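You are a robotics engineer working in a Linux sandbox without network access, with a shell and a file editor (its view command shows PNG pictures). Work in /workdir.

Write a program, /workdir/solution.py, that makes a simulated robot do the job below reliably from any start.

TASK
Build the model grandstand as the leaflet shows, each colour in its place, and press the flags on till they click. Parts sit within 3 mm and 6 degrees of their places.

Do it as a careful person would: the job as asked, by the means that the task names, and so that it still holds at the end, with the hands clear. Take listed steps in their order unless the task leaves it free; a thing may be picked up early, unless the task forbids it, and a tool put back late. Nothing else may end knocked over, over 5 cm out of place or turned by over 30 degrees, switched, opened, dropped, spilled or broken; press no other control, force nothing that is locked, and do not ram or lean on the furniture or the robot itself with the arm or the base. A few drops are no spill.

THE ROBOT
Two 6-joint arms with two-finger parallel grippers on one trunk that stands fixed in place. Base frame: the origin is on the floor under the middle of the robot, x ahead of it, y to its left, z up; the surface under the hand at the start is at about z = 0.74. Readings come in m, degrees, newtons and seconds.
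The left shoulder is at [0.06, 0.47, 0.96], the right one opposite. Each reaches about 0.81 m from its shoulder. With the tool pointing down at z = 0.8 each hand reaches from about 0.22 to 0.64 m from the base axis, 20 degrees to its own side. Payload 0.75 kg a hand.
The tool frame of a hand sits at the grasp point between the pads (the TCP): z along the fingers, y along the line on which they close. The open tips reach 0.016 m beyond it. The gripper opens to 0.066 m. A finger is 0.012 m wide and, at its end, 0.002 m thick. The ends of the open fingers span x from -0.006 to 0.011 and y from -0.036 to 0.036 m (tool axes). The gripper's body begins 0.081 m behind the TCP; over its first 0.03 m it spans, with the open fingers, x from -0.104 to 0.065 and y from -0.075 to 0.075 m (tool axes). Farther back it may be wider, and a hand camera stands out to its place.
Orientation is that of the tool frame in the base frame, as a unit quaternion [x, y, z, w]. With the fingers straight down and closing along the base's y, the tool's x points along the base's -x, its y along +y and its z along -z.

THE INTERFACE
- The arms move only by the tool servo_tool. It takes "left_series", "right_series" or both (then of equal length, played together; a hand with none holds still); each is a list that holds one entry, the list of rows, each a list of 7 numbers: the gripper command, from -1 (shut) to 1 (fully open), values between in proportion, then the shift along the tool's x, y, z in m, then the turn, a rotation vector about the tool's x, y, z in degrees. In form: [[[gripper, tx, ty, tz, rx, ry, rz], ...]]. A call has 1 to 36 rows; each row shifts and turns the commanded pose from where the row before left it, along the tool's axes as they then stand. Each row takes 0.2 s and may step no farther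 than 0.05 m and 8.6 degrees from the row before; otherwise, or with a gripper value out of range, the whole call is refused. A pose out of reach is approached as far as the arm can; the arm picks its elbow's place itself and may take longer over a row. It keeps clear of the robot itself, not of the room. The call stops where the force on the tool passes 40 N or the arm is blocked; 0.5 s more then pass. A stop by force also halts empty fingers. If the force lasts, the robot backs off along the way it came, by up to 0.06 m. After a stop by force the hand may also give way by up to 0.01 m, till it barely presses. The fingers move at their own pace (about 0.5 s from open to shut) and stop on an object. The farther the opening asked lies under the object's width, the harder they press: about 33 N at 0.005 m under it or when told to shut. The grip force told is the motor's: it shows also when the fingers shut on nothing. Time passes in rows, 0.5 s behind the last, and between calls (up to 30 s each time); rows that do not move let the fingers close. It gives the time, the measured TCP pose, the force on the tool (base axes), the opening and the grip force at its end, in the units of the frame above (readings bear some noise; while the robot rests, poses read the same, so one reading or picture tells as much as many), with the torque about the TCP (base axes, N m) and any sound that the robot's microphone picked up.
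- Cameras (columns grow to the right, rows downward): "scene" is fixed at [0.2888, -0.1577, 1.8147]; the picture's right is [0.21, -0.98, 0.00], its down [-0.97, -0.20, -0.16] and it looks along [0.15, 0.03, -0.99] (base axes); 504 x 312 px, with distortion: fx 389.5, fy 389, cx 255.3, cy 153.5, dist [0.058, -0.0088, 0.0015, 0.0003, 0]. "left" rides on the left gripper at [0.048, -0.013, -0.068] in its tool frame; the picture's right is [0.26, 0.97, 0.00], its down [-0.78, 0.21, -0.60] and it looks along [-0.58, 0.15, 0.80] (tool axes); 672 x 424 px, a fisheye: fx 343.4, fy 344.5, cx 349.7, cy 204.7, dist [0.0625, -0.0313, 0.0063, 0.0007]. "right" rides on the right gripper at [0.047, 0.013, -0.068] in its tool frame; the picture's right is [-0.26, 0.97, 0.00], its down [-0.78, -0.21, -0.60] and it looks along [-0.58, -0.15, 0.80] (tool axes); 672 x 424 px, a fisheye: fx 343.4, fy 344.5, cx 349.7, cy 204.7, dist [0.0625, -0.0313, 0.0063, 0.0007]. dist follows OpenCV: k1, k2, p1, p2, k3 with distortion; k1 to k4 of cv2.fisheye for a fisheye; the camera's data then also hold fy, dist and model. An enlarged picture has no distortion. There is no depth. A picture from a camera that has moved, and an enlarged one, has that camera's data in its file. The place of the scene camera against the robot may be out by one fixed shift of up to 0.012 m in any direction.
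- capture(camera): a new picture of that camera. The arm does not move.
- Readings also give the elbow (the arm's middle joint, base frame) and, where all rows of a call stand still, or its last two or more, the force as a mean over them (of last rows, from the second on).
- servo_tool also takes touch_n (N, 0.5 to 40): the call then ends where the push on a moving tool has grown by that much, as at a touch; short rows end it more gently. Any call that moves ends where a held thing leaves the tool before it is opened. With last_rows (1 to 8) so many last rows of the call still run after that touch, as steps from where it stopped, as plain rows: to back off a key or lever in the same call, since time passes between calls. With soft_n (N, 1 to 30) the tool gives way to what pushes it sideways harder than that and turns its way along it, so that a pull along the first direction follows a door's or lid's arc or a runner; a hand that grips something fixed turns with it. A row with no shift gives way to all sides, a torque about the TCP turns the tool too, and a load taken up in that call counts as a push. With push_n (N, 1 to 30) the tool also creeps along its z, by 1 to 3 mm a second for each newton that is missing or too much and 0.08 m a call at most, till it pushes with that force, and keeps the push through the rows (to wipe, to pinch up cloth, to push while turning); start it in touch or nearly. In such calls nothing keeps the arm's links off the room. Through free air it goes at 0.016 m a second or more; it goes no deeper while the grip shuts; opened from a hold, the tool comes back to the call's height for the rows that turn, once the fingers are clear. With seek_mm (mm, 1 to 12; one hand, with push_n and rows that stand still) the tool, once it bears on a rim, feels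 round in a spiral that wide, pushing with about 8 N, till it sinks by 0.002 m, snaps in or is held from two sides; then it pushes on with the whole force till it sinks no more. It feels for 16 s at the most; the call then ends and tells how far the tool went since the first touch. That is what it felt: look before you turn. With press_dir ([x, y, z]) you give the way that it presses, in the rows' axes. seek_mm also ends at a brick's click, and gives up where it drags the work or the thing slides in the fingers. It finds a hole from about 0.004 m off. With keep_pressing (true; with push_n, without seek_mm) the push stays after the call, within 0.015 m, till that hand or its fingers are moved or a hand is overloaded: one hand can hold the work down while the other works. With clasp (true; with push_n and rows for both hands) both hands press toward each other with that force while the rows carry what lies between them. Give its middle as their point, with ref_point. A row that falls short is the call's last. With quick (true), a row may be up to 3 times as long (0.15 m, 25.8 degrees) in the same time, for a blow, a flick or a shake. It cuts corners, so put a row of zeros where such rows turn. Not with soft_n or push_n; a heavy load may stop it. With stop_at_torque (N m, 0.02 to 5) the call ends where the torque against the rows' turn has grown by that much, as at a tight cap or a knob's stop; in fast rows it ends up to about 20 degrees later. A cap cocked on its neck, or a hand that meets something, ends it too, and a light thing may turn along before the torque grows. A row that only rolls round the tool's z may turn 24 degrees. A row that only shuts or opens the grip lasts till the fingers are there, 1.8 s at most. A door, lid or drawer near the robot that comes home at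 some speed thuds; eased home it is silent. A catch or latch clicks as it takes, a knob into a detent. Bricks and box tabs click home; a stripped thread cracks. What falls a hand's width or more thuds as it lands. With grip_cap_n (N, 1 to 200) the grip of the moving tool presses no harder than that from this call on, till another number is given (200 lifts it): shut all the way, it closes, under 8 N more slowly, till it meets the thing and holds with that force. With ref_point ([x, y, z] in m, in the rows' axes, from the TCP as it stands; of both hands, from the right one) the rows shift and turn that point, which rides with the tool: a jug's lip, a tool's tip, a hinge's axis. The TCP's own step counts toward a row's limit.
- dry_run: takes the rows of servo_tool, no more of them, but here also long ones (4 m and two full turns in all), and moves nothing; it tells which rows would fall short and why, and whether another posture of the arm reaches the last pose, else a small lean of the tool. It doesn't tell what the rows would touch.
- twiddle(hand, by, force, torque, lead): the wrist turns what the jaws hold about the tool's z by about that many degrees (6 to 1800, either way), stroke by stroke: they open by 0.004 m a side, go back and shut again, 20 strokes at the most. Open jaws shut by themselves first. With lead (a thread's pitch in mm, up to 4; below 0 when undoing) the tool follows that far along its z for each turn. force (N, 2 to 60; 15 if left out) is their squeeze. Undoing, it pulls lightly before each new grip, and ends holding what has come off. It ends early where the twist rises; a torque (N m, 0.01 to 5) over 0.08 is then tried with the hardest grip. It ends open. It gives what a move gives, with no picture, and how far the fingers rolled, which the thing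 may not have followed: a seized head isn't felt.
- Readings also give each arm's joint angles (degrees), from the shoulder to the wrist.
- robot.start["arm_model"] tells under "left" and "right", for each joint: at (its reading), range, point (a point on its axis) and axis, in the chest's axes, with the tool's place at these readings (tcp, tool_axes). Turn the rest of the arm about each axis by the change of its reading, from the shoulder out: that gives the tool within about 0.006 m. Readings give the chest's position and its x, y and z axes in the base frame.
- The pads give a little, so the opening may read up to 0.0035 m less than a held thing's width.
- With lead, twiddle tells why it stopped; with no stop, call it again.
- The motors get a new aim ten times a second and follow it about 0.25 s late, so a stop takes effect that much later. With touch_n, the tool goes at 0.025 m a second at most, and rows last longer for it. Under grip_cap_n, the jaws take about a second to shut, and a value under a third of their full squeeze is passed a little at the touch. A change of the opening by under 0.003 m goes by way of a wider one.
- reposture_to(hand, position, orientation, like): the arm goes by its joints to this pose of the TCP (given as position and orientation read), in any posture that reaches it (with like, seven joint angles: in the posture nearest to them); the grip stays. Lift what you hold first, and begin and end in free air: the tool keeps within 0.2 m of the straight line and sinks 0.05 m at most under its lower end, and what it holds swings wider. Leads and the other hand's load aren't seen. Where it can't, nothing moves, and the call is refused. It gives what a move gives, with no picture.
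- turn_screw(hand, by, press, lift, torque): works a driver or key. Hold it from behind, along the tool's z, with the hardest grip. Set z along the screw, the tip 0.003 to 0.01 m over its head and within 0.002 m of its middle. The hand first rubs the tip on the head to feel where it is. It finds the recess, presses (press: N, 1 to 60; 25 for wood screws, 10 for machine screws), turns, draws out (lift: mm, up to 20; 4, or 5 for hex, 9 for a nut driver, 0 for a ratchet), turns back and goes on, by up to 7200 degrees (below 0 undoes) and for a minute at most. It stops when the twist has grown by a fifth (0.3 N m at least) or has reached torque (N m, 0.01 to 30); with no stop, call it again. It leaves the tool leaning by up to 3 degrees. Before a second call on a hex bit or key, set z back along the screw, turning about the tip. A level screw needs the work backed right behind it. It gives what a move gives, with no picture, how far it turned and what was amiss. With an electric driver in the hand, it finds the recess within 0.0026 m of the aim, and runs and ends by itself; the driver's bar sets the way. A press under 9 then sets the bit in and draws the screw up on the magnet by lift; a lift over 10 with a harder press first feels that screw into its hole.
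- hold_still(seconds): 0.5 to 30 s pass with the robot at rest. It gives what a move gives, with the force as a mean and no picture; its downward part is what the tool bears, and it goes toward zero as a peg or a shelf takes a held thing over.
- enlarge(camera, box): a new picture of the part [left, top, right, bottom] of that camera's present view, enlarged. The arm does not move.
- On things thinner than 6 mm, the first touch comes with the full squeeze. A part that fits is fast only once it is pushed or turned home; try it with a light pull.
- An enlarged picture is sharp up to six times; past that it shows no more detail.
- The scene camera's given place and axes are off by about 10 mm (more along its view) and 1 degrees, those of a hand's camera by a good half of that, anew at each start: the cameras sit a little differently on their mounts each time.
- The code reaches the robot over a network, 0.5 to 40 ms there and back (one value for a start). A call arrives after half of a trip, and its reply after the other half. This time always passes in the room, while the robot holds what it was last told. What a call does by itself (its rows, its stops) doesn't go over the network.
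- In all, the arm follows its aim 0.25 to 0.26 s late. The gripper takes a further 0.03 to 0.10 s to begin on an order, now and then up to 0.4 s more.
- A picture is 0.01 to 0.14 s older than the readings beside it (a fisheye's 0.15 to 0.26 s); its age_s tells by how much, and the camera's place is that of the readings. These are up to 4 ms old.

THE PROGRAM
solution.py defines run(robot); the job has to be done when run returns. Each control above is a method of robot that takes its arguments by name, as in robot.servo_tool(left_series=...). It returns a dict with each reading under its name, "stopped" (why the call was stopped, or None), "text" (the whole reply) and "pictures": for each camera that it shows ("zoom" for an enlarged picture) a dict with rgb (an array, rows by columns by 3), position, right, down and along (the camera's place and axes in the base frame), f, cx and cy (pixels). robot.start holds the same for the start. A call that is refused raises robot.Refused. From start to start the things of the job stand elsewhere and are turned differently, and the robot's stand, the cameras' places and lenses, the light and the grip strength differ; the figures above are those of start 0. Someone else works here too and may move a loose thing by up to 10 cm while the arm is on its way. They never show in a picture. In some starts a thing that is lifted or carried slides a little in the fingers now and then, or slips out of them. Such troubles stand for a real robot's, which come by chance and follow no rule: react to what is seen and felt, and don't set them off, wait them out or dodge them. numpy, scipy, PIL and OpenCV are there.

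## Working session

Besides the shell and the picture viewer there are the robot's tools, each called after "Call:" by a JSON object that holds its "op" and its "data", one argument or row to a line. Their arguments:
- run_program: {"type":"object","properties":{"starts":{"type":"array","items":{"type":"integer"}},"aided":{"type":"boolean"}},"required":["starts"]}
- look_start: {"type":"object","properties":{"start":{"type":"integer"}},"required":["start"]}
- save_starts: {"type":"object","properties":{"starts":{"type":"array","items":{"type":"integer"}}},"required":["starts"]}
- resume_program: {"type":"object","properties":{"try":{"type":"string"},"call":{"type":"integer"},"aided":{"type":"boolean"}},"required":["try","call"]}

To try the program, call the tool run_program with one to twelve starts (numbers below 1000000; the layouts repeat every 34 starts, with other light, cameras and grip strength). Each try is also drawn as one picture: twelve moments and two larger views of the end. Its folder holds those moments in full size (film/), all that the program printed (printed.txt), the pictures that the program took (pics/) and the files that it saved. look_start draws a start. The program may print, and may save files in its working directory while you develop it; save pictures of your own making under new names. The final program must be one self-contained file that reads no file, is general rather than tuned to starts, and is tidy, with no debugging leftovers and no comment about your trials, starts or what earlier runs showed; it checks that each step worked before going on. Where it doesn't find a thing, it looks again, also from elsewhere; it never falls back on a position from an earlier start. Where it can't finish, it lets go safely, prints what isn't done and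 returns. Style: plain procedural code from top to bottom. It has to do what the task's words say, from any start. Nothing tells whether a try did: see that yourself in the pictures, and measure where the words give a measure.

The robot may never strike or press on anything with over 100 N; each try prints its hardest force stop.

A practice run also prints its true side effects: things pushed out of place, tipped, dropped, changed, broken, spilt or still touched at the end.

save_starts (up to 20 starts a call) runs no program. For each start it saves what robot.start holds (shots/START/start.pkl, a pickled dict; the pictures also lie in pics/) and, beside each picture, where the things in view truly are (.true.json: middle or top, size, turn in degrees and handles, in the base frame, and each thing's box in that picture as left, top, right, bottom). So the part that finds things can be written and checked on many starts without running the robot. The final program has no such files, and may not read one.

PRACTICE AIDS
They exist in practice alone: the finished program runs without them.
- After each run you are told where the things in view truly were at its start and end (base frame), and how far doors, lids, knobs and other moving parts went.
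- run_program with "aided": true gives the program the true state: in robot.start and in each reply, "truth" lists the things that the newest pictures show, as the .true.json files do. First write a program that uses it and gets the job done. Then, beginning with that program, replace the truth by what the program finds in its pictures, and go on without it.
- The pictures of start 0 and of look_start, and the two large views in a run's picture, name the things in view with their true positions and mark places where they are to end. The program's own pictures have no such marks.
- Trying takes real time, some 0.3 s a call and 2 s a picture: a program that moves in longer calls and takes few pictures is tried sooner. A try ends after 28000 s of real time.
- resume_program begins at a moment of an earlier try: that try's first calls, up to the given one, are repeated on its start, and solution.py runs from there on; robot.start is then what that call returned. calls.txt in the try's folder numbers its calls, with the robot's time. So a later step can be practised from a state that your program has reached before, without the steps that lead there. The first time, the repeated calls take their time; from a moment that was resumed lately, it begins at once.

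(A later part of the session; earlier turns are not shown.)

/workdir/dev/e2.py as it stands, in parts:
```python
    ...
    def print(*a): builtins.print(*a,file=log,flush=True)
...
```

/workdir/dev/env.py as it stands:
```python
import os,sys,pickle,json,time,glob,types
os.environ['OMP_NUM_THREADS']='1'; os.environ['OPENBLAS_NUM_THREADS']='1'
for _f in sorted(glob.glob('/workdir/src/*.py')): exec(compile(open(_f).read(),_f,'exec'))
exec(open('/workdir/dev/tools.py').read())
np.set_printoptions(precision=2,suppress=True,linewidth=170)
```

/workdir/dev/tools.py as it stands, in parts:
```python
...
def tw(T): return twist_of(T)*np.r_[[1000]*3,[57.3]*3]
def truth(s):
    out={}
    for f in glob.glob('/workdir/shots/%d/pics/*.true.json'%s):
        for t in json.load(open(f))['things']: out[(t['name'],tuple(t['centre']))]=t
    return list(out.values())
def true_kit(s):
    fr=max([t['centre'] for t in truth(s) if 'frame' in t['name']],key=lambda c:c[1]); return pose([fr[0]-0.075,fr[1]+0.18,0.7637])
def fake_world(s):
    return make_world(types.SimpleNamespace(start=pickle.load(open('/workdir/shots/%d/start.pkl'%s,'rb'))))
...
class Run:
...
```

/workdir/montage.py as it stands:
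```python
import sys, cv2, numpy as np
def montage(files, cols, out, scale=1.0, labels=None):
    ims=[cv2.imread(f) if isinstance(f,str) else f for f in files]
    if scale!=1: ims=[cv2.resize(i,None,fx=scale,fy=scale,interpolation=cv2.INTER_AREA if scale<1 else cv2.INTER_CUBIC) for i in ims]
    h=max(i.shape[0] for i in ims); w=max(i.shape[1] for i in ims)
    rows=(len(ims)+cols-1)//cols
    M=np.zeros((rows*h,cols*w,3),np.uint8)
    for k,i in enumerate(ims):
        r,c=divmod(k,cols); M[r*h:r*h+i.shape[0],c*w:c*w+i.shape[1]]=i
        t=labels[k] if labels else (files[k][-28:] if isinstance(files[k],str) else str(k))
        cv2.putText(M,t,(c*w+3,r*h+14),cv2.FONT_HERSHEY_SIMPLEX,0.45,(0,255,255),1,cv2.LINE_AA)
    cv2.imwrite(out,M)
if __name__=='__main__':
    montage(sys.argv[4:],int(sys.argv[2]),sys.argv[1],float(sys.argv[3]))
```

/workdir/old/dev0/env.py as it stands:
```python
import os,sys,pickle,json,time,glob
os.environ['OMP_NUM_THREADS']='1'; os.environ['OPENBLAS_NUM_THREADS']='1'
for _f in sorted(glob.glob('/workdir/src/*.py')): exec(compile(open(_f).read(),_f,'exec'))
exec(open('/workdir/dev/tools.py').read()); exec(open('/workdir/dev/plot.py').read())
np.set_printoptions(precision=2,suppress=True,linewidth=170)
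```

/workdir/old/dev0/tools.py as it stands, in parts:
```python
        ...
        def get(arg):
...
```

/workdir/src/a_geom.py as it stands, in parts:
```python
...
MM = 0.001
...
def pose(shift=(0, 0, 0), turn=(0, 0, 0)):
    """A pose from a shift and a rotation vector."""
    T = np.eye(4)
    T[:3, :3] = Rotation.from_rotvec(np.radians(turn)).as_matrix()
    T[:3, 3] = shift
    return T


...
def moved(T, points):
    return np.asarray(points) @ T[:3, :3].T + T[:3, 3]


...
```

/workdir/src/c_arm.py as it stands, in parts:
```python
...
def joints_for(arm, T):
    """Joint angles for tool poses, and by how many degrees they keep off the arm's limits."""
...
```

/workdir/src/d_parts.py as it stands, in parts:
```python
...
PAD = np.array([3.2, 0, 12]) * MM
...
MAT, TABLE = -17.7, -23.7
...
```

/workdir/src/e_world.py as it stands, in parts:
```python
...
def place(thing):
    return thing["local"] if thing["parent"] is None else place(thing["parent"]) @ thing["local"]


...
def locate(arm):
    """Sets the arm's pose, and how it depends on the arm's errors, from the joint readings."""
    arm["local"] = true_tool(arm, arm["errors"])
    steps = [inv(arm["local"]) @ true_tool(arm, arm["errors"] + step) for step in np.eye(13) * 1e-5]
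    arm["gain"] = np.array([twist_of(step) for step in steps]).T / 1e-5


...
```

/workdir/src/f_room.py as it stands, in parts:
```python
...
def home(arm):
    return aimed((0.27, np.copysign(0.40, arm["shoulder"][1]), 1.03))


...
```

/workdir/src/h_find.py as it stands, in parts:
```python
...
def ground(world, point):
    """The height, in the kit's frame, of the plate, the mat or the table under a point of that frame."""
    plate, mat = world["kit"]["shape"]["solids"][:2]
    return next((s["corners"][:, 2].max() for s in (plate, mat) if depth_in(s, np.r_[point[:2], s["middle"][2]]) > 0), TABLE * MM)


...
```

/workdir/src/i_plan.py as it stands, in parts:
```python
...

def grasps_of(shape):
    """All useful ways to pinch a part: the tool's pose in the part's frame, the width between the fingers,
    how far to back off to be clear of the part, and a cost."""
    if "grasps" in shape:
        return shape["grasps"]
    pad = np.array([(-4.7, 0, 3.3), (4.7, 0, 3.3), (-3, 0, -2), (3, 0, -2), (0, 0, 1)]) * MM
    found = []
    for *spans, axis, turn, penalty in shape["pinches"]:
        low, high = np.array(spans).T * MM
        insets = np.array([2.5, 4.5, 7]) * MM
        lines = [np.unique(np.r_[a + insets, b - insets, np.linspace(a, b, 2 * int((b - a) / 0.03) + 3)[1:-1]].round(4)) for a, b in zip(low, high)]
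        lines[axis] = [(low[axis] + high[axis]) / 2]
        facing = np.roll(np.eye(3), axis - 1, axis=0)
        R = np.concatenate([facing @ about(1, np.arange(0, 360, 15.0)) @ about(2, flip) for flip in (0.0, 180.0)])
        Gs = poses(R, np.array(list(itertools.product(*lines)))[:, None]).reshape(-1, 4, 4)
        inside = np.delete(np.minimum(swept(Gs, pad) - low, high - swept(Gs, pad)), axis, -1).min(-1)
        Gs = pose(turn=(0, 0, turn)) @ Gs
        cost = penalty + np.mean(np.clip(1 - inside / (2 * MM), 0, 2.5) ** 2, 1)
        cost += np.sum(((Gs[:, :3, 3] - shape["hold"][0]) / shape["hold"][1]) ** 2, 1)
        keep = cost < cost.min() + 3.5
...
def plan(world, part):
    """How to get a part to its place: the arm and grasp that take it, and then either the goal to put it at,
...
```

```bash
cd /workdir && python - <<'E'
s=open('src/i_plan.py').read()
a=s.index("        insets = "); b=s.index("        lines[axis]")
s=s[:a]+'''        lines = [places_along(a, b) for a, b in zip(low, high)]
'''+s[b:]
s=s.replace('''def grasps_of(''','''def places_along(a, b):
    """Places for a finger's pad between two edges."""
    insets = np.array([3, 4.5] if b - a < 0.02 else [4.5, 8]) * MM
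    insets = insets[insets < (b - a) / 2 - 0.7 * MM]
    return np.r_[a + insets, b - insets, np.linspace(a, b, 2 * int((b - a) / 0.035) + 3)[1:-1]]


def grasps_of(''')
open('src/i_plan.py','w').write(s)
E
cat >> dev/tools.py <<'E'
def truth_world(s):
    w=fake_world(s); K=true_kit(s); w['kit'].update(local=K,known=True); P=w['parts']
    for a in w['arms']: a['joints']=joints_for(a,home(a))[0]; locate(a)
    T=truth(s); 
    def setp(p,t):
        z=t['centre'][2]-K[2,3]; R=pose(turn=(0,0,t['yaw']+90))
        if t.get('tilt',0)>60: R=R@pose(turn=(0,90,0))
        p.update(known=True,local=pose(np.array(t['centre'])-K[:3,3])@R@pose(-p['shape']['middle']))
        low=moved(p['local'],p['shape']['corners'])[:,2].min(); p['local'][2,3]+=ground(w,p['local'][:3,3])-low
    tr=[]
    for f in glob.glob('/workdir/shots/%d/pics/*.true.json'%s):
        l=json.load(open(f))['things']
        if len([t for t in l if 'row' in t['name']])>len([t for t in tr if 'row' in t['name']]) : tr=l
    for p,t in zip(P[3:6],[t for t in tr if 'row' in t['name']]): setp(p,t)
    for p,t in zip(P[6:9],[t for t in T if 'figure' in t['name']]): setp(p,t)
    r=[t for t in T if 'grandstand roof' in t['name']]
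    if r: setp(P[16],r[0])
    else: P[16].update(known=True,local=pose((0.058,0.28,MAT*MM)))
    if glob.glob('/workdir/runs/015_start%d'%s):
        R=Run(15,s)
        for k in (17,18):
            if R.w['parts'][k]['known']: P[k].update(known=True,local=R.w['parts'][k]['local'])
    w['leaflet']['local']=pose((0,{15:-0.05,16:0.06,1:-0.08}.get(s,0),0))@w['leaflet']['local']
    return w
def gdesc(T):
    z=T[:3,2]; return 'tilt %d az %d'%(np.degrees(np.arccos(-z[2])),np.degrees(np.arctan2(z[1],z[0])))
def pdesc(w,p,pl):
    g=pl['grasp']; s='%s %.1f pad %s %s'%(pl['arm']['name'][0].upper(),pl['cost'],np.round(moved(g['G'],PAD)*1000).astype(int).tolist(),gdesc(place(p)@g['G']))
    if 'goal' in pl: return s+' > '+gdesc(place(p['support'])@pl['goal']@g['G'])
    return s+(' AIR ' if pl['taker'] else ' REST ')+str(np.round(tw(pl['spot'])).astype(int).tolist())
E
cat > /tmp/a.py <<'E'
exec(open('/workdir/dev/env.py').read())
W0=fake_world(0)
for p in W0['parts']: grasps_of(p['shape'])
for s in map(int,sys.argv[1:]):
    w=truth_world(s); t0=time.time(); print('start',s,true_kit(s)[:2,3])
    for p,p0 in zip(w['parts'],W0['parts']):
        p['shape']=p0['shape']
        if p['known']:
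            t=time.time()
            try: pl=plan(w,p); print('  %-17s'%p['name'],pdesc(w,p,pl),'%.1fs'%(time.time()-t))
            except RuntimeError as e: print('  %-17s FAIL'%p['name'],np.round(tw(p['local'])))
        p.update(parent=p['support'],local=p['goal'],known=True,built=True)
E
python /tmp/a.py 14 > /tmp/o1 & python /tmp/a.py 0; wait; cat /tmp/o1
```

```text
start 0 [ 0.52 -0.08]
  left frame        R 7.8 pad [13, 0, 37] tilt 0 az 0 AIR [337, 91, 842, 43, 0, -112] 1.4s
  middle frame      R 1.1 pad [13, 0, 37] tilt 15 az 0 > tilt 15 az 0 0.5s
  right frame       R 2.5 pad [18, 0, 49] tilt 0 az 0 > tilt 0 az 0 0.2s
  red row           L 7.3 pad [0, 0, 6] tilt 0 az -90 REST [360, 15, 746, 0, 0, 0] 2.7s
  white row         L 12.0 pad [0, 0, 6] tilt 0 az -90 REST [360, 15, 746, 0, 0, 0] 1.6s
  blue row          L 13.1 pad [0, 0, 6] tilt 0 az -90 REST [360, 15, 746, 0, 0, -90] 1.0s
  yellow figure     R 1.7 pad [0, 0, 15] tilt 0 az -176 > tilt 0 az 0 0.4s
  green figure      R 2.9 pad [-2, 0, 13] tilt 15 az 151 > tilt 15 az 0 0.2s
  orange figure     R 3.2 pad [0, 0, 19] tilt 14 az 7 > tilt 14 az 90 0.2s
  wall              R 1.7 pad [0, -16, 92] tilt 30 az 90 > tilt 30 az 90 0.4s
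  yellow board      R 3.8 pad [0, -31, 28] tilt 0 az -90 > tilt 0 az -90 0.6s
  green board       R 2.9 pad [0, -15, 28] tilt 0 az -90 > tilt 0 az -90 0.6s
  back left post    R 6.0 pad [0, 0, 108] tilt 30 az 90 AIR [400, 0, 810, 0, 0, 0] 1.8s
  front left post   R 1.1 pad [0, 0, 104] tilt 29 az 0 > tilt 29 az 89 0.5s
  back right post   R 0.9 pad [0, 0, 98] tilt 15 az 0 > tilt 15 az 89 0.8s
  front right post  R 0.4 pad [0, 0, 85] tilt 15 az 0 > tilt 15 az 0 0.9s
  roof              L 4.2 pad [0, 32, 18] tilt 45 az -90 > tilt 45 az -90 0.1s
  left flag         R 6.4 pad [0, 0, 10] tilt 0 az -38 REST [430, -555, 740, 0, 0, 180] 2.7s
  right flag        R 2.7 pad [0, 0, 10] tilt 0 az -106 > tilt 0 az 74 0.3s
start 14 [ 0.52 -0.02]
  left frame        FAIL [  75. -180.  -18.    0.    0.    0.]
  middle frame      R 2.8 pad [-8, 0, 40] tilt 15 az 0 > tilt 15 az 0 0.3s
  right frame       R 2.9 pad [18, 0, 57] tilt 15 az 0 > tilt 15 az 0 0.2s
  red row           L 5.8 pad [0, 29, 6] tilt 15 az -87 > tilt 14 az -90 3.2s
  white row         FAIL [-158.  280.  -18.    0.    0.    0.]
  blue row          FAIL [-50. 280. -18.   0.   0.   0.]
  yellow figure     R 2.5 pad [0, 0, 17] tilt 15 az 21 > tilt 15 az 0 0.3s
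  green figure      R 3.0 pad [-2, 0, 17] tilt 45 az -155 > tilt 45 az 0 0.3s
  orange figure     FAIL [ 143. -383.  -24.   -0.   -0. -146.]
  wall              R 2.5 pad [0, -32, 96] tilt 44 az 90 > tilt 44 az 90 0.4s
  yellow board      R 5.9 pad [0, -15, 28] tilt 14 az 90 > tilt 14 az 90 1.0s
  green board       R 3.0 pad [0, -15, 28] tilt 0 az -90 > tilt 0 az -90 0.5s
  back left post    R 5.4 pad [0, 0, 108] tilt 30 az 90 AIR [400, 0, 810, 0, 0, 0] 2.0s
  front left post   R 1.9 pad [0, 0, 108] tilt 44 az 90 > tilt 44 az 90 0.3s
  back right post   R 1.2 pad [0, 0, 98] tilt 30 az -90 > tilt 30 az 90 0.7s
  front right post  R 0.4 pad [0, 0, 85] tilt 15 az 0 > tilt 15 az 0 0.8s
  roof              L 1.3 pad [0, 0, 18] tilt 45 az -90 > tilt 45 az -90 0.1s
  left flag         R 6.2 pad [0, 0, 10] tilt 0 az -87 REST [360, -15, 746, 0, 0, 60] 2.8s
  right flag        R 4.3 pad [0, 0, 10] tilt 29 az 64 > tilt 30 az 105 0.1s
```

```bash
cd /workdir; ls src dev; wc -l src/*.py dev/*.py; cat mk.sh; cat src/a_geom.py
```

```text
dev:
basem.py
cols.py
e1.py
e2.py
e3.py
e4.py
e5.py
e6.py
e7.py
e8.py
env.py
fing2.py
fingm.py
kin0.py
lib0.py
partm.py
plot.py
pp.py
tools.py
x1.py
x_move.py
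z_log.py

src:
a_geom.py
b_fit.py
c_arm.py
d_parts.py
e_world.py
f_room.py
g_move.py
h_find.py
i_plan.py
   258 src/a_geom.py
   158 src/b_fit.py
    99 src/c_arm.py
   170 src/d_parts.py
   246 src/e_world.py
   116 src/f_room.py
    82 src/g_move.py
   234 src/h_find.py
   182 src/i_plan.py
    12 dev/basem.py
    36 dev/cols.py
    21 dev/e1.py
    28 dev/e2.py
    35 dev/e3.py
    17 dev/e4.py
    35 dev/e5.py
    34 dev/e6.py
    24 dev/e7.py
    24 dev/e8.py
     5 dev/env.py
    12 dev/fing2.py
    14 dev/fingm.py
    26 dev/kin0.py
    44 dev/lib0.py
    52 dev/partm.py
    20 dev/plot.py
     9 dev/pp.py
    77 dev/tools.py
     7 dev/x1.py
    71 dev/x_move.py
   103 dev/z_log.py
  2251 total
#!/bin/sh
# mk.sh            -> final file;  mk.sh dev [experiment] -> with logging
cd /workdir
if [ "$1" = dev ]; then cat src/*.py dev/z_log.py $2 > solution.py; else cat src/*.py > solution.py; fi
python -c "import ast;ast.parse(open('/workdir/solution.py').read())" && wc -l solution.py
"""Builds the model grandstand.

The hand cameras measure every part by fitting a model of its edges to their
pictures. Each part is gripped, brought over its place, lined up by sight, put
in by touch and checked by sight. Lengths are in metres, angles in degrees and
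poses are 4 x 4 matrices.
"""
import functools
import itertools

import cv2
import numpy as np
from scipy import fft
from scipy.linalg import block_diag
from scipy.spatial import ConvexHull
from scipy.spatial.transform import Rotation

MM = 0.001
UP = np.array([0.0, 0.0, 1.0])
RANDOM = np.random.default_rng(0)


# ---------------------------------------------------------------- geometry

def pose(shift=(0, 0, 0), turn=(0, 0, 0)):
    """A pose from a shift and a rotation vector."""
    T = np.eye(4)
    T[:3, :3] = Rotation.from_rotvec(np.radians(turn)).as_matrix()
    T[:3, 3] = shift
    return T


def inv(T):
    out = np.eye(4)
    out[:3, :3] = T[:3, :3].T
    out[:3, 3] = -T[:3, :3].T @ T[:3, 3]
    return out


def moved(T, points):
    return np.asarray(points) @ T[:3, :3].T + T[:3, 3]


def swept(Ts, points):
    """The points as each of many poses carries them."""
    return points @ np.swapaxes(Ts[:, :3, :3], 1, 2) + Ts[:, None, :3, 3]


def raised(T, height):
    T = np.array(T)
    T[..., 2, 3] += height
    return T


def turn_of(T):
    return Rotation.from_matrix(T[:3, :3]).as_rotvec(degrees=True)


def twist_of(T):
    """Shift and rotation vector (radians) of a pose, as six numbers."""
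    return np.r_[T[:3, 3], np.radians(turn_of(T))]


def from_twist(x):
    return pose(x[:3], np.degrees(x[3:]))


def unit(v):
    v = np.asarray(v, float)
    return v / np.maximum(np.linalg.norm(v, axis=-1, keepdims=True), 1e-12)


def norm(v):
    return float(np.linalg.norm(v))


def spread(shift_mm, turn_deg):
    """Covariance of a twist, from its standard deviations."""
    return np.diag(np.r_[np.ones(3) * shift_mm * MM, np.radians(np.ones(3) * turn_deg)] ** 2)


def adjoint(T):
    """Carries a twist from the frame with the pose T into the frame around it."""
    A = np.zeros((6, 6))
    A[:3, :3] = A[3:, 3:] = T[:3, :3]
    A[:3, 3:] = np.cross(T[:3, 3], T[:3, :3].T).T
    return A


def need(condition, trouble):
    if not condition:
        raise RuntimeError(trouble)


# ---------------------------------------------------------------- shapes

def solid(corners_mm):
    """A convex solid: its corners, its faces and its edges with the normals of their two faces."""
    corners = np.asarray(corners_mm, float) * MM
    hull = ConvexHull(corners)
    edges = []
    for i, face in enumerate(hull.simplices):
        for k, j in enumerate(hull.neighbors[i]):
            if j > i and hull.equations[i, :3] @ hull.equations[j, :3] < 0.9995:
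                a, b = corners[np.delete(face, k)]
                edges.append((a, b, hull.equations[i, :3], hull.equations[j, :3]))
    _, first = np.unique(hull.equations.round(5) + 0.0, axis=0, return_index=True)
    corners = corners[hull.vertices]
    middle = (corners.min(0) + corners.max(0)) / 2
    return dict(corners=corners, planes=hull.equations[first], edges=edges, middle=middle,
                radius=np.linalg.norm(corners - middle, axis=1).max())


def ring(x, y, z, half_x, half_y):
    return [(x + i * half_x, y + j * half_y, z) for i, j in ((-1, -1), (1, -1), (1, 1), (-1, 1))]


def box(xs, ys, zs):
    return solid(list(itertools.product(xs, ys, zs)))


def column(x, y, levels):
    """A solid with the rectangular sections (z, half_x, half_y)."""
    return solid([p for z, half_x, half_y in levels for p in ring(x, y, z, half_x, half_y)])


def lathe(x, y, levels, sides=20):
    """A solid with the round sections (z, radius)."""
    angles = np.arange(sides) * 2 * np.pi / sides
    return solid([(x + r * np.cos(a), y + r * np.sin(a), z) for z, r in levels for a in angles])


def loft(*sections):
    """A solid through the rectangles (z, xs, ys)."""
    return solid([(x, y, z) for z, xs, ys in sections for x in xs for y in ys])


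def rounded(cores, radius):
    """The hull of balls around the cores."""
    ball = unit([d for d in itertools.product((-1, 0, 1), repeat=3) if any(d)])
    return solid((np.array(cores)[:, None] + radius * ball).reshape(-1, 3))


def pebble(xs, ys, zs, radius):
    return rounded(list(itertools.product(*[(min(v) + radius, max(v) - radius) for v in (xs, ys, zs)])), radius)


def placed(s, T, margin=0.0):
    """The solid at a pose, grown by a margin."""
    normals = s["planes"][:, :3] @ T[:3, :3].T
    return dict(corners=moved(T, s["corners"]), middle=moved(T, s["middle"]), radius=s["radius"] + 2 * margin,
                planes=np.c_[normals, s["planes"][:, 3] - normals @ T[:3, 3] - margin])


def skin_of(s, step):
    """Points all over the solid's surface, corners first, about a step apart."""
    points = [s["corners"]]
    points += [np.linspace(a, b, int(np.ceil(norm(b - a) / step)) + 1) for a, b, _, _ in s["edges"]]
    for face in s["corners"][ConvexHull(s["corners"]).simplices]:
        n = int(3 * np.linalg.norm(face - face[[1, 2, 0]], axis=1).max() / step) + 1
        points.append(np.array([(i, j, n - i - j) for i in range(n) for j in range(n - i)]) @ face / n)
    left, kept = np.concatenate(points), []
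    while len(left):
        kept.append(left[0])
        left = left[np.linalg.norm(left - left[0], axis=1) > (0.4 if len(kept) <= len(s["corners"]) else 0.8) * step]
    return np.array(kept)


def rim(x, y, z, half_x, half_y):
    """The four edges of a hole in a level face, each with the way to its dark side."""
    corners = np.array(ring(x, y, z, half_x, half_y)) * MM
    ends = np.roll(corners, -1, axis=0)
    return [(a, b, np.cross(UP, unit(b - a))) for a, b in zip(corners, ends)]


def make_model(solids, marks=()):
    """Points along all outer edges of the solids and along the marks on their level faces."""
    lines = [(a, b, n1, n2, np.zeros(3), i) for i, s in enumerate(solids) for a, b, n1, n2 in s["edges"]]
    lines += [(a, b, UP, UP, dark, -1) for a, b, dark in marks]
    rows = []
    for a, b, n1, n2, dark, owner in lines:
        count = max(1, round(min(norm(b - a) / MM * 1.5, 4 * np.sqrt(norm(b - a) / MM))))
        for t in (np.arange(count) + 0.5) / count:
            rows.append(np.r_[a + t * (b - a), unit(b - a), n1, n2, dark, owner])
    rows = np.array(rows)
    keep = np.ones(len(rows), bool)
    for i, s in enumerate(solids):
        others = (rows[:, 15] != i) & (rows[:, 15] >= 0)
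        for n in (rows[:, 6:9], rows[:, 9:12]):
            keep &= ~(others & (depth_in(s, rows[:, :3] + n * 0.05 * MM) > -0.01 * MM))
    rows = rows[keep]
    crease = (rows[:, 15] < 0) | (np.sum(rows[:, 6:9] * rows[:, 9:12], 1) < 0.6)
    return dict(solids=solids, at=rows[:, :3], way=rows[:, 3:6], n1=rows[:, 6:9], n2=rows[:, 9:12],
                dark=rows[:, 12:15], crease=crease)


def depth_in(s, points):
    """How deep the points lie in a solid; outside it, minus a lower bound of their distance."""
    return -(points @ s["planes"][:, :3].T + s["planes"][:, 3]).max(-1)


def shaded(solids, eye, points, margin=0.0):
    """Which of the points the solids, grown by the margin, hide from the eye."""
    hidden = np.zeros(len(points), bool)
    rays = points - eye
    length = np.linalg.norm(rays, axis=1)
    rays = rays / length[:, None]
    for s in solids:
        offset = s["middle"] - eye
        near = np.flatnonzero(~hidden & (offset @ offset - (rays @ offset) ** 2 < (s["radius"] + 2 * abs(margin)) ** 2))
        if len(near):
            start = s["planes"][:, :3] @ eye + s["planes"][:, 3] - margin
            rate = rays[near] @ s["planes"][:, :3].T
            t = -start / np.where(np.abs(rate) < 1e-9, 1e-9, rate)
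            enter = np.maximum(np.where(rate < 0, t, 0).max(1), 0)
            leave = np.where(rate >= 0, t, 9).min(1)
            hidden[near] = enter < np.minimum(leave, length[near])
    return hidden


# ---------------------------------------------------------------- pictures

def to_pixels(pic, P):
    """Pixels of points given in the camera's frame."""
    x, y, z = P[..., 0], P[..., 1], P[..., 2]
    if pic.get("model") == "fisheye":
        r = np.maximum(np.hypot(x, y), 1e-9)
        angle = np.minimum(np.arctan2(r, z), 1.5)
        k, a2 = pic["dist"], angle * angle
        scale = angle * (1 + a2 * (k[0] + a2 * (k[1] + a2 * (k[2] + a2 * k[3])))) / r
    else:
        scale = 1 / np.maximum(z, 1e-3)
    return np.stack([pic["f"] * x * scale + pic["cx"], pic.get("fy", pic["f"]) * y * scale + pic["cy"]], -1) - 0.5


def to_rays(pic, uv):
    """Unit rays, in the camera's frame, through the pixels."""
    x = (uv[..., 0] + 0.5 - pic["cx"]) / pic["f"]
    y = (uv[..., 1] + 0.5 - pic["cy"]) / pic.get("fy", pic["f"])
    if pic.get("model") != "fisheye":
        return unit(np.stack([x, y, np.ones_like(x)], -1))
    r = np.maximum(np.hypot(x, y), 1e-9)
    k, angle = pic["dist"], r
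    for _ in range(8):
        a2 = angle * angle
        angle = r / (1 + a2 * (k[0] + a2 * (k[1] + a2 * (k[2] + a2 * k[3]))))
    return np.stack([x / r * np.sin(angle), y / r * np.sin(angle), np.cos(angle)], -1)


def in_picture(pic, uv, border):
    height, width = pic["rgb"].shape[:2]
    return (uv[..., 0] > border) & (uv[..., 0] < width - 1 - border) & (uv[..., 1] > border) & (uv[..., 1] < height - 1 - border)


def sample(image, uv):
    """The image's values at an (n, m, 2) array of pixels."""
    uv = uv.astype(np.float32)
    return cv2.remap(image, uv[..., 0], uv[..., 1], cv2.INTER_LINEAR, borderMode=cv2.BORDER_REPLICATE)
```

```bash
cd /workdir; cat src/b_fit.py src/c_arm.py
```

```text
# ---------------------------------------------------------------- fitting models to pictures

WAYS = 12


def smooth(pic):
    if "smooth" not in pic:
        pic["smooth"] = cv2.GaussianBlur(pic["rgb"].astype(np.float32), (0, 0), 0.8)
    return pic["smooth"]


def edge_maps(pic, level):
    """How much each pixel, or its neighbourhood of 2 ** level pixels, looks like an edge of each direction."""
    maps = pic.setdefault("edge maps", {})
    if not maps:
        image = cv2.GaussianBlur(smooth(pic), (0, 0), 0.7)
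        gx, gy = cv2.Sobel(image, -1, 1, 0, scale=0.125), cv2.Sobel(image, -1, 0, 1, scale=0.125)
        ones = np.ones((1, 3), np.float32)
        xx, yy, xy = cv2.transform(gx * gx, ones), cv2.transform(gy * gy, ones), cv2.transform(gx * gy, ones)
        size, angle = cv2.cartToPolar(xx - yy, 2 * xy)
        size = size / (size + np.float32(30))
        cos, sin = size * np.cos(angle), size * np.sin(angle)
        full = []
        for k in range(WAYS):
            c, s = np.float32(np.cos(2 * np.pi * k / WAYS)), np.float32(np.sin(2 * np.pi * k / WAYS))
            full.append(np.clip((cos * c + sin * s - 0.6 * size) * 640, 0, 255).astype(np.uint8))
        maps[0] = np.array(full)
    if level not in maps:
        finer = edge_maps(pic, level - 1)
        wide = [cv2.addWeighted(cv2.dilate(m, np.ones((3, 3), np.uint8)), 0.6, m, 0.4, 0) for m in finer]
        maps[level] = np.array([cv2.pyrDown(m) for m in wide])
    return maps[level]


def darkness(pic, level=0):
    maps = pic.setdefault("dark maps", {})
    if level not in maps:
        maps[level] = cv2.pyrDown(darkness(pic, level - 1)) if level else np.clip(np.log(110 / (smooth(pic).max(-1) + 5)), 0, 1)
    return maps[level]


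def visible_edges(view, model, T, most):
    """The edge points that show in the view (picture, camera pose, solids in the way) if the model has the pose T."""
    pic, camera, blockers = view
    eye = moved(inv(T), camera[:3, 3])
    to_eye = unit(eye - model["at"])
    f1, f2 = np.sum(to_eye * model["n1"], 1), np.sum(to_eye * model["n2"], 1)
    contour = (f1 > 0) != (f2 > 0)
    P = moved(inv(camera) @ T, model["at"])
    shows = contour | (model["crease"] & (np.minimum(f1, f2) > 0.12))
    shows &= (P[:, 2] > 0.01) & in_picture(pic, to_pixels(pic, P), 3) & (np.abs(np.sum(to_eye * model["way"], 1)) < 0.97)
    ids = np.flatnonzero(shows)
    ids = ids[np.linspace(0, len(ids) - 1, min(len(ids), 3 * most)).astype(int)]
    ids = ids[~shaded(model["solids"], eye, model["at"][ids], -0.1 * MM)]
    ids = ids[~shaded(blockers, camera[:3, 3], moved(T, model["at"][ids] + 1.5 * MM * to_eye[ids]))]
    ids = ids[np.linspace(0, len(ids) - 1, min(len(ids), most)).astype(int)]
    return ids, contour[ids]


def outline(view, model, T, ids, contour):
    """The pixels of edge points, their outward normals, and how they move with a twist of the model."""
    pic, M = view[0], inv(view[1]) @ T
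    at = model["at"][ids]
    P = moved(M, at)
    uv = to_pixels(pic, P)
    D = np.stack([(to_pixels(pic, P + 1e-5 * axis) - uv) / 1e-5 for axis in M[:3, :3].T], -1)
    normal = unit(np.einsum("nij,nj->ni", D, model["way"][ids]))[:, ::-1] * (1, -1)
    inward = np.where(contour[:, None], -unit(model["n1"][ids] + model["n2"][ids]), model["dark"][ids])
    normal *= np.where(np.einsum("ni,nij,nj->n", normal, D, inward) > 0, -1, 1)[:, None]
    return dict(uv=uv, normal=normal, J=np.concatenate([D, np.cross(at[:, None], D)], -1),
                signed=model["dark"][ids].any(1), noise=np.hypot(0.45, 0.1 * MM * pic["f"] / np.linalg.norm(P, axis=1)))


def edge_offsets(pic, seen, reach, black):
    """For each outline point, how far off along its normal the likeliest edge lies, and how clear it is."""
    steps = np.arange(-reach - 1, reach + 1.01, 0.5)
    line = seen["uv"][:, None] + steps[:, None] * seen["normal"][:, None]
    side = (seen["normal"][:, ::-1] * (1, -1))[:, None]
    profile = sum(sample(smooth(pic), line + k * side) for k in (-1.2, 0, 1.2)) / 3
    change = profile[:, 2:] - profile[:, :-2]
    size = np.where(seen["signed"][:, None] & (change.sum(-1) < 0), 0, np.linalg.norm(change, axis=-1))
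    if black:
        dark = sample(darkness(pic), line)
        size *= np.clip(0.5 + 10 * (dark[:, :-2] - dark[:, 2:]), 0.1, 1)
    before, middle, after = size[:, :-2], size[:, 1:-1], size[:, 2:]
    clear = middle ** 2 / (middle ** 2 + 40) * (middle >= before) * (middle > after)
    merit = clear * np.sqrt(middle / (size.max(1, keepdims=True) + 1e-6)) * np.exp(-(steps[2:-2] / reach) ** 2)
    best = merit.argmax(1)
    pick = np.arange(len(best)), best
    shift = 0.25 * (before[pick] - after[pick]) / np.minimum(before[pick] - 2 * middle[pick] + after[pick], -1e-6)
    return steps[2:-2][best] + np.clip(shift, -0.25, 0.25), clear[pick]


def refine(view, model, T, cov, now, reaches, most):
    """Draws the model from the pose `now` onto the nearest edges; T and cov are what was believed before."""
    ids, contour = visible_edges(view, model, now, most)
    if len(ids) < 12:
        return dict(pose=T, cov=cov, score=0.0, count=len(ids), strain=0.0)
    prior = np.linalg.inv(cov)
    for reach in reaches:
        seen = outline(view, model, now, ids, contour)
        reach = round(reach * max(1, np.median(seen["noise"]) / 0.7))
        offset, clear = edge_offsets(view[0], seen, reach, "black" in model)
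        J = np.einsum("ni,nij->nj", seen["normal"], seen["J"])
        gap, x = twist_of(inv(now) @ T), np.zeros(6)
        share = min(0.5, 40 / len(ids)) / seen["noise"] ** 2
        for width in reach * np.array([1, 0.7, 0.5, 0.35, 0.35]):
            w = clear * share / (1 + ((offset - J @ x) / width) ** 2) ** 2
            info = J.T @ (J * w[:, None]) + prior
            x = np.linalg.solve(info, J.T @ (w * offset) + prior @ gap)
        now = now @ from_twist(x)
    match = clear * np.exp(-((offset - J @ x) / (2.2 * seen["noise"])) ** 2)
    gap = twist_of(inv(now) @ T)
    return dict(pose=now, cov=np.linalg.inv(info), score=match.mean(), count=len(ids), strain=gap @ prior @ gap)


def search(view, model, T, cov, tries=1500, keep=3):
    """The poses within the prior that best cover edges of the picture, by annealed sampling."""
    ids, contour = visible_edges(view, model, T, 160)
    if len(ids) < 12:
        return []
    pic, seen, root = view[0], outline(view, model, T, ids, contour), np.linalg.cholesky(cov)
    G = (seen["J"] @ root).reshape(-1, 6)
    gains, axes = np.linalg.eigh(G.T @ G / len(ids))
    gains = np.sqrt(np.maximum(gains, 1e-9))
    if gains.max() < 0.7:
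        return []
    root, G = root @ axes, (G @ axes).astype(np.float32)
    way = np.round(np.arctan2(seen["normal"][:, 1], seen["normal"][:, 0]) / np.pi * WAYS).astype(int) % WAYS
    Z = RANDOM.normal(size=(2 * tries, 6))
    for stage, level in enumerate(np.repeat(np.arange(int(np.clip(np.log2(gains.max() / 2), 0, 3)), -1, -1), 2)):
        if stage:
            Z = Z[RANDOM.choice(len(Z), tries, p=chance)]
            Z = Z + RANDOM.normal(size=Z.shape) * np.minimum(2.0 ** level / gains, 0.5) * RANDOM.uniform(0.1, 1, (tries, 1))
        maps = edge_maps(pic, level)
        uv = ((Z.astype(np.float32) @ G.T).reshape(len(Z), -1, 2) + seen["uv"].astype(np.float32)) / 2 ** level
        u, v = np.moveaxis(np.clip((uv + 0.5).astype(int), 0, np.array(maps.shape[:0:-1]) - 1), -1, 0)
        merit = maps[way, v, u].mean(1) / 255 - 0.004 * np.sum(Z * Z, 1)
        if "black" in model:
            dark, out = darkness(pic, level), 1.5 * seen["normal"]
            merit += 2 * (sample(dark, uv - out) - sample(dark, uv + out)).mean(1)
        chance = 1 / (np.argsort(np.argsort(-merit)) + 0.02 * tries) ** 2
        chance /= chance.sum()
    found = []
    for z in Z[np.argsort(-merit)[:tries // 2]]:
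        if len(found) < keep and all(norm((z - other) * gains) > 3 for other in found):
            found.append(z)
    return [T @ from_twist(root @ z) for z in found]


def fit(view, model, T, cov, around=None):
    """The pose of the model, known roughly as T with the covariance cov, that best matches the view."""
    around = cov if around is None else around
    rough = [refine(view, model, T, around, start, (4, 2), 200) for start in [T] + search(view, model, T, around)]
    best = max(rough, key=lambda r: r["score"] - 0.003 * r["strain"])
    return refine(view, model, T, cov, best["pose"], (3, 2, 2), 500)


# ---------------------------------------------------------------- the arms

def about(axis, degrees):
    """Rotation matrices about the x, y or z axis (0, 1, 2)."""
    angle = np.radians(degrees)
    R = np.zeros(np.shape(angle) + (3, 3))
    i, j = (axis + 1) % 3, (axis + 2) % 3
    R[..., axis, axis] = 1
    R[..., i, i] = R[..., j, j] = np.cos(angle)
    R[..., j, i], R[..., i, j] = np.sin(angle), -np.sin(angle)
    return R


def poses(rotations, shifts):
    T = np.zeros(np.broadcast_shapes(rotations.shape[:-2], np.shape(shifts)[:-1]) + (4, 4))
    T[..., :3, :3], T[..., :3, 3], T[..., 3, 3] = rotations, shifts, 1
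    return T


def tool_reading(reply, name):
    return poses(Rotation.from_quat(reply[name + "_orientation"]).as_matrix(), reply[name + "_position"])


def camera_reading(pic):
    return poses(Rotation.from_matrix(np.c_[pic["right"], pic["down"], pic["along"]]).as_matrix(), pic["position"])


def arm_build(start, name):
    """The lengths and limits of an arm."""
    model = start["arm_model"][name]
    points = np.array(model["point"] + [model["tcp"]])
    upper = points[3] - points[1]
    outward = np.cross(model["axis"][1], UP)
    return dict(name=name, side=model["axis"][0][2], shoulder=points[1] + start["chest position"],
                upper=norm(upper), bend=np.degrees(np.arctan2(upper @ outward, upper[2])) - model["at"][1],
                fore=norm(points[5] - points[3]), stem=norm(points[7] - points[5]),
                limits=np.delete(model["range"], 2, axis=0))


def forward(arm, q):
    """Tool poses, elbows, wrists and the axes of the four loaded joints, for joint angles."""
    q = np.asarray(q, float) * (arm["side"], 1, 1, arm["side"], 1, arm["side"])
    waist = about(2, q[..., 0])
    fore = waist @ about(1, q[..., 1] + q[..., 2])
    rolled = fore @ about(2, q[..., 3])
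    tool = rolled @ about(1, q[..., 4]) @ about(2, q[..., 5])
    elbow = arm["shoulder"] + arm["upper"] * (waist @ about(1, q[..., 1] + arm["bend"]))[..., 2]
    wrist = elbow + arm["fore"] * fore[..., 2]
    axes = waist[..., 1], waist[..., 1], arm["side"] * fore[..., 2], rolled[..., 1]
    return poses(tool, wrist + arm["stem"] * tool[..., 2]), elbow, wrist, axes


def joints_for(arm, T):
    """Joint angles for tool poses, and by how many degrees they keep off the arm's limits."""
    reach = T[..., :3, 3] - arm["stem"] * T[..., :3, 2] - arm["shoulder"]
    out, far = np.hypot(reach[..., 0], reach[..., 1]), np.linalg.norm(reach, axis=-1)
    a, b = arm["upper"], arm["fore"]
    waist = np.degrees(np.arctan2(reach[..., 1], reach[..., 0]))
    line = np.degrees(np.arctan2(out, reach[..., 2]))
    upper = line - np.degrees(np.arccos(np.clip((a * a + far * far - b * b) / (2 * a * far), -1, 1)))
    fore = line + np.degrees(np.arccos(np.clip((b * b + far * far - a * a) / (2 * b * far), -1, 1)))
    R = np.swapaxes(about(2, waist) @ about(1, fore), -1, -2) @ T[..., :3, :3]
    roll = np.degrees(np.arctan2(R[..., 1, 2], R[..., 0, 2]))
    pitch = np.degrees(np.arccos(np.clip(R[..., 2, 2], -1, 1)))
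    spin = np.degrees(np.arctan2(R[..., 2, 1], -R[..., 2, 0]))
    side, lift = arm["side"], upper - arm["bend"]
    q = np.stack([side * waist, lift, fore - lift, side * roll, pitch, side * spin], -1)
    room = np.minimum(q - arm["limits"][:, 0], arm["limits"][:, 1] - q).min(-1) - 4
    return q, np.minimum.reduce([room, fore - upper - 14, pitch - 12, 110 - np.abs(roll), (out - 0.15) * 200])


def joint_errors(arm, q, errors):
    """By how much the joints truly stand off their readings: an offset, and a sag under the arm's weight."""
    T, elbow, wrist, axes = forward(arm, q)
    levers = (wrist - arm["shoulder"]) / 0.4, (wrist - elbow) / 0.3, T[..., :3, 2], T[..., :3, 2]
    sag = np.zeros(np.shape(q))
    sag[..., 1:5] = errors[9:] * np.stack([np.cross(lever, axis)[..., 2] for lever, axis in zip(levers, axes)], -1)
    return errors[3:9] + sag


def true_tool(arm, errors):
    """Where the tool truly is, if the arm has these errors: a shift of its root (3), offsets (6) and sags (4)."""
    return pose(errors[:3]) @ forward(arm, arm["joints"] + joint_errors(arm, arm["joints"], errors))[0]


def readings_for(arm, T):
    """The joint readings at which the tool truly has the poses T."""
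    q = joints_for(arm, pose(-arm["errors"][:3]) @ T @ inv(arm["hand"]["local"]))[0]
    return q - joint_errors(arm, q - joint_errors(arm, q, arm["errors"]), arm["errors"])


def droop(arm, q):
    """How far the commands must lie off the joints to bear the arm's weight."""
    out = np.zeros(np.shape(q))
    out[..., 1] = -1.2 * np.sin(np.radians(q[..., 1] + arm["bend"]))
    out[..., 2] = -0.5 * np.sin(np.radians(q[..., 1] + q[..., 2]))
    return out
```

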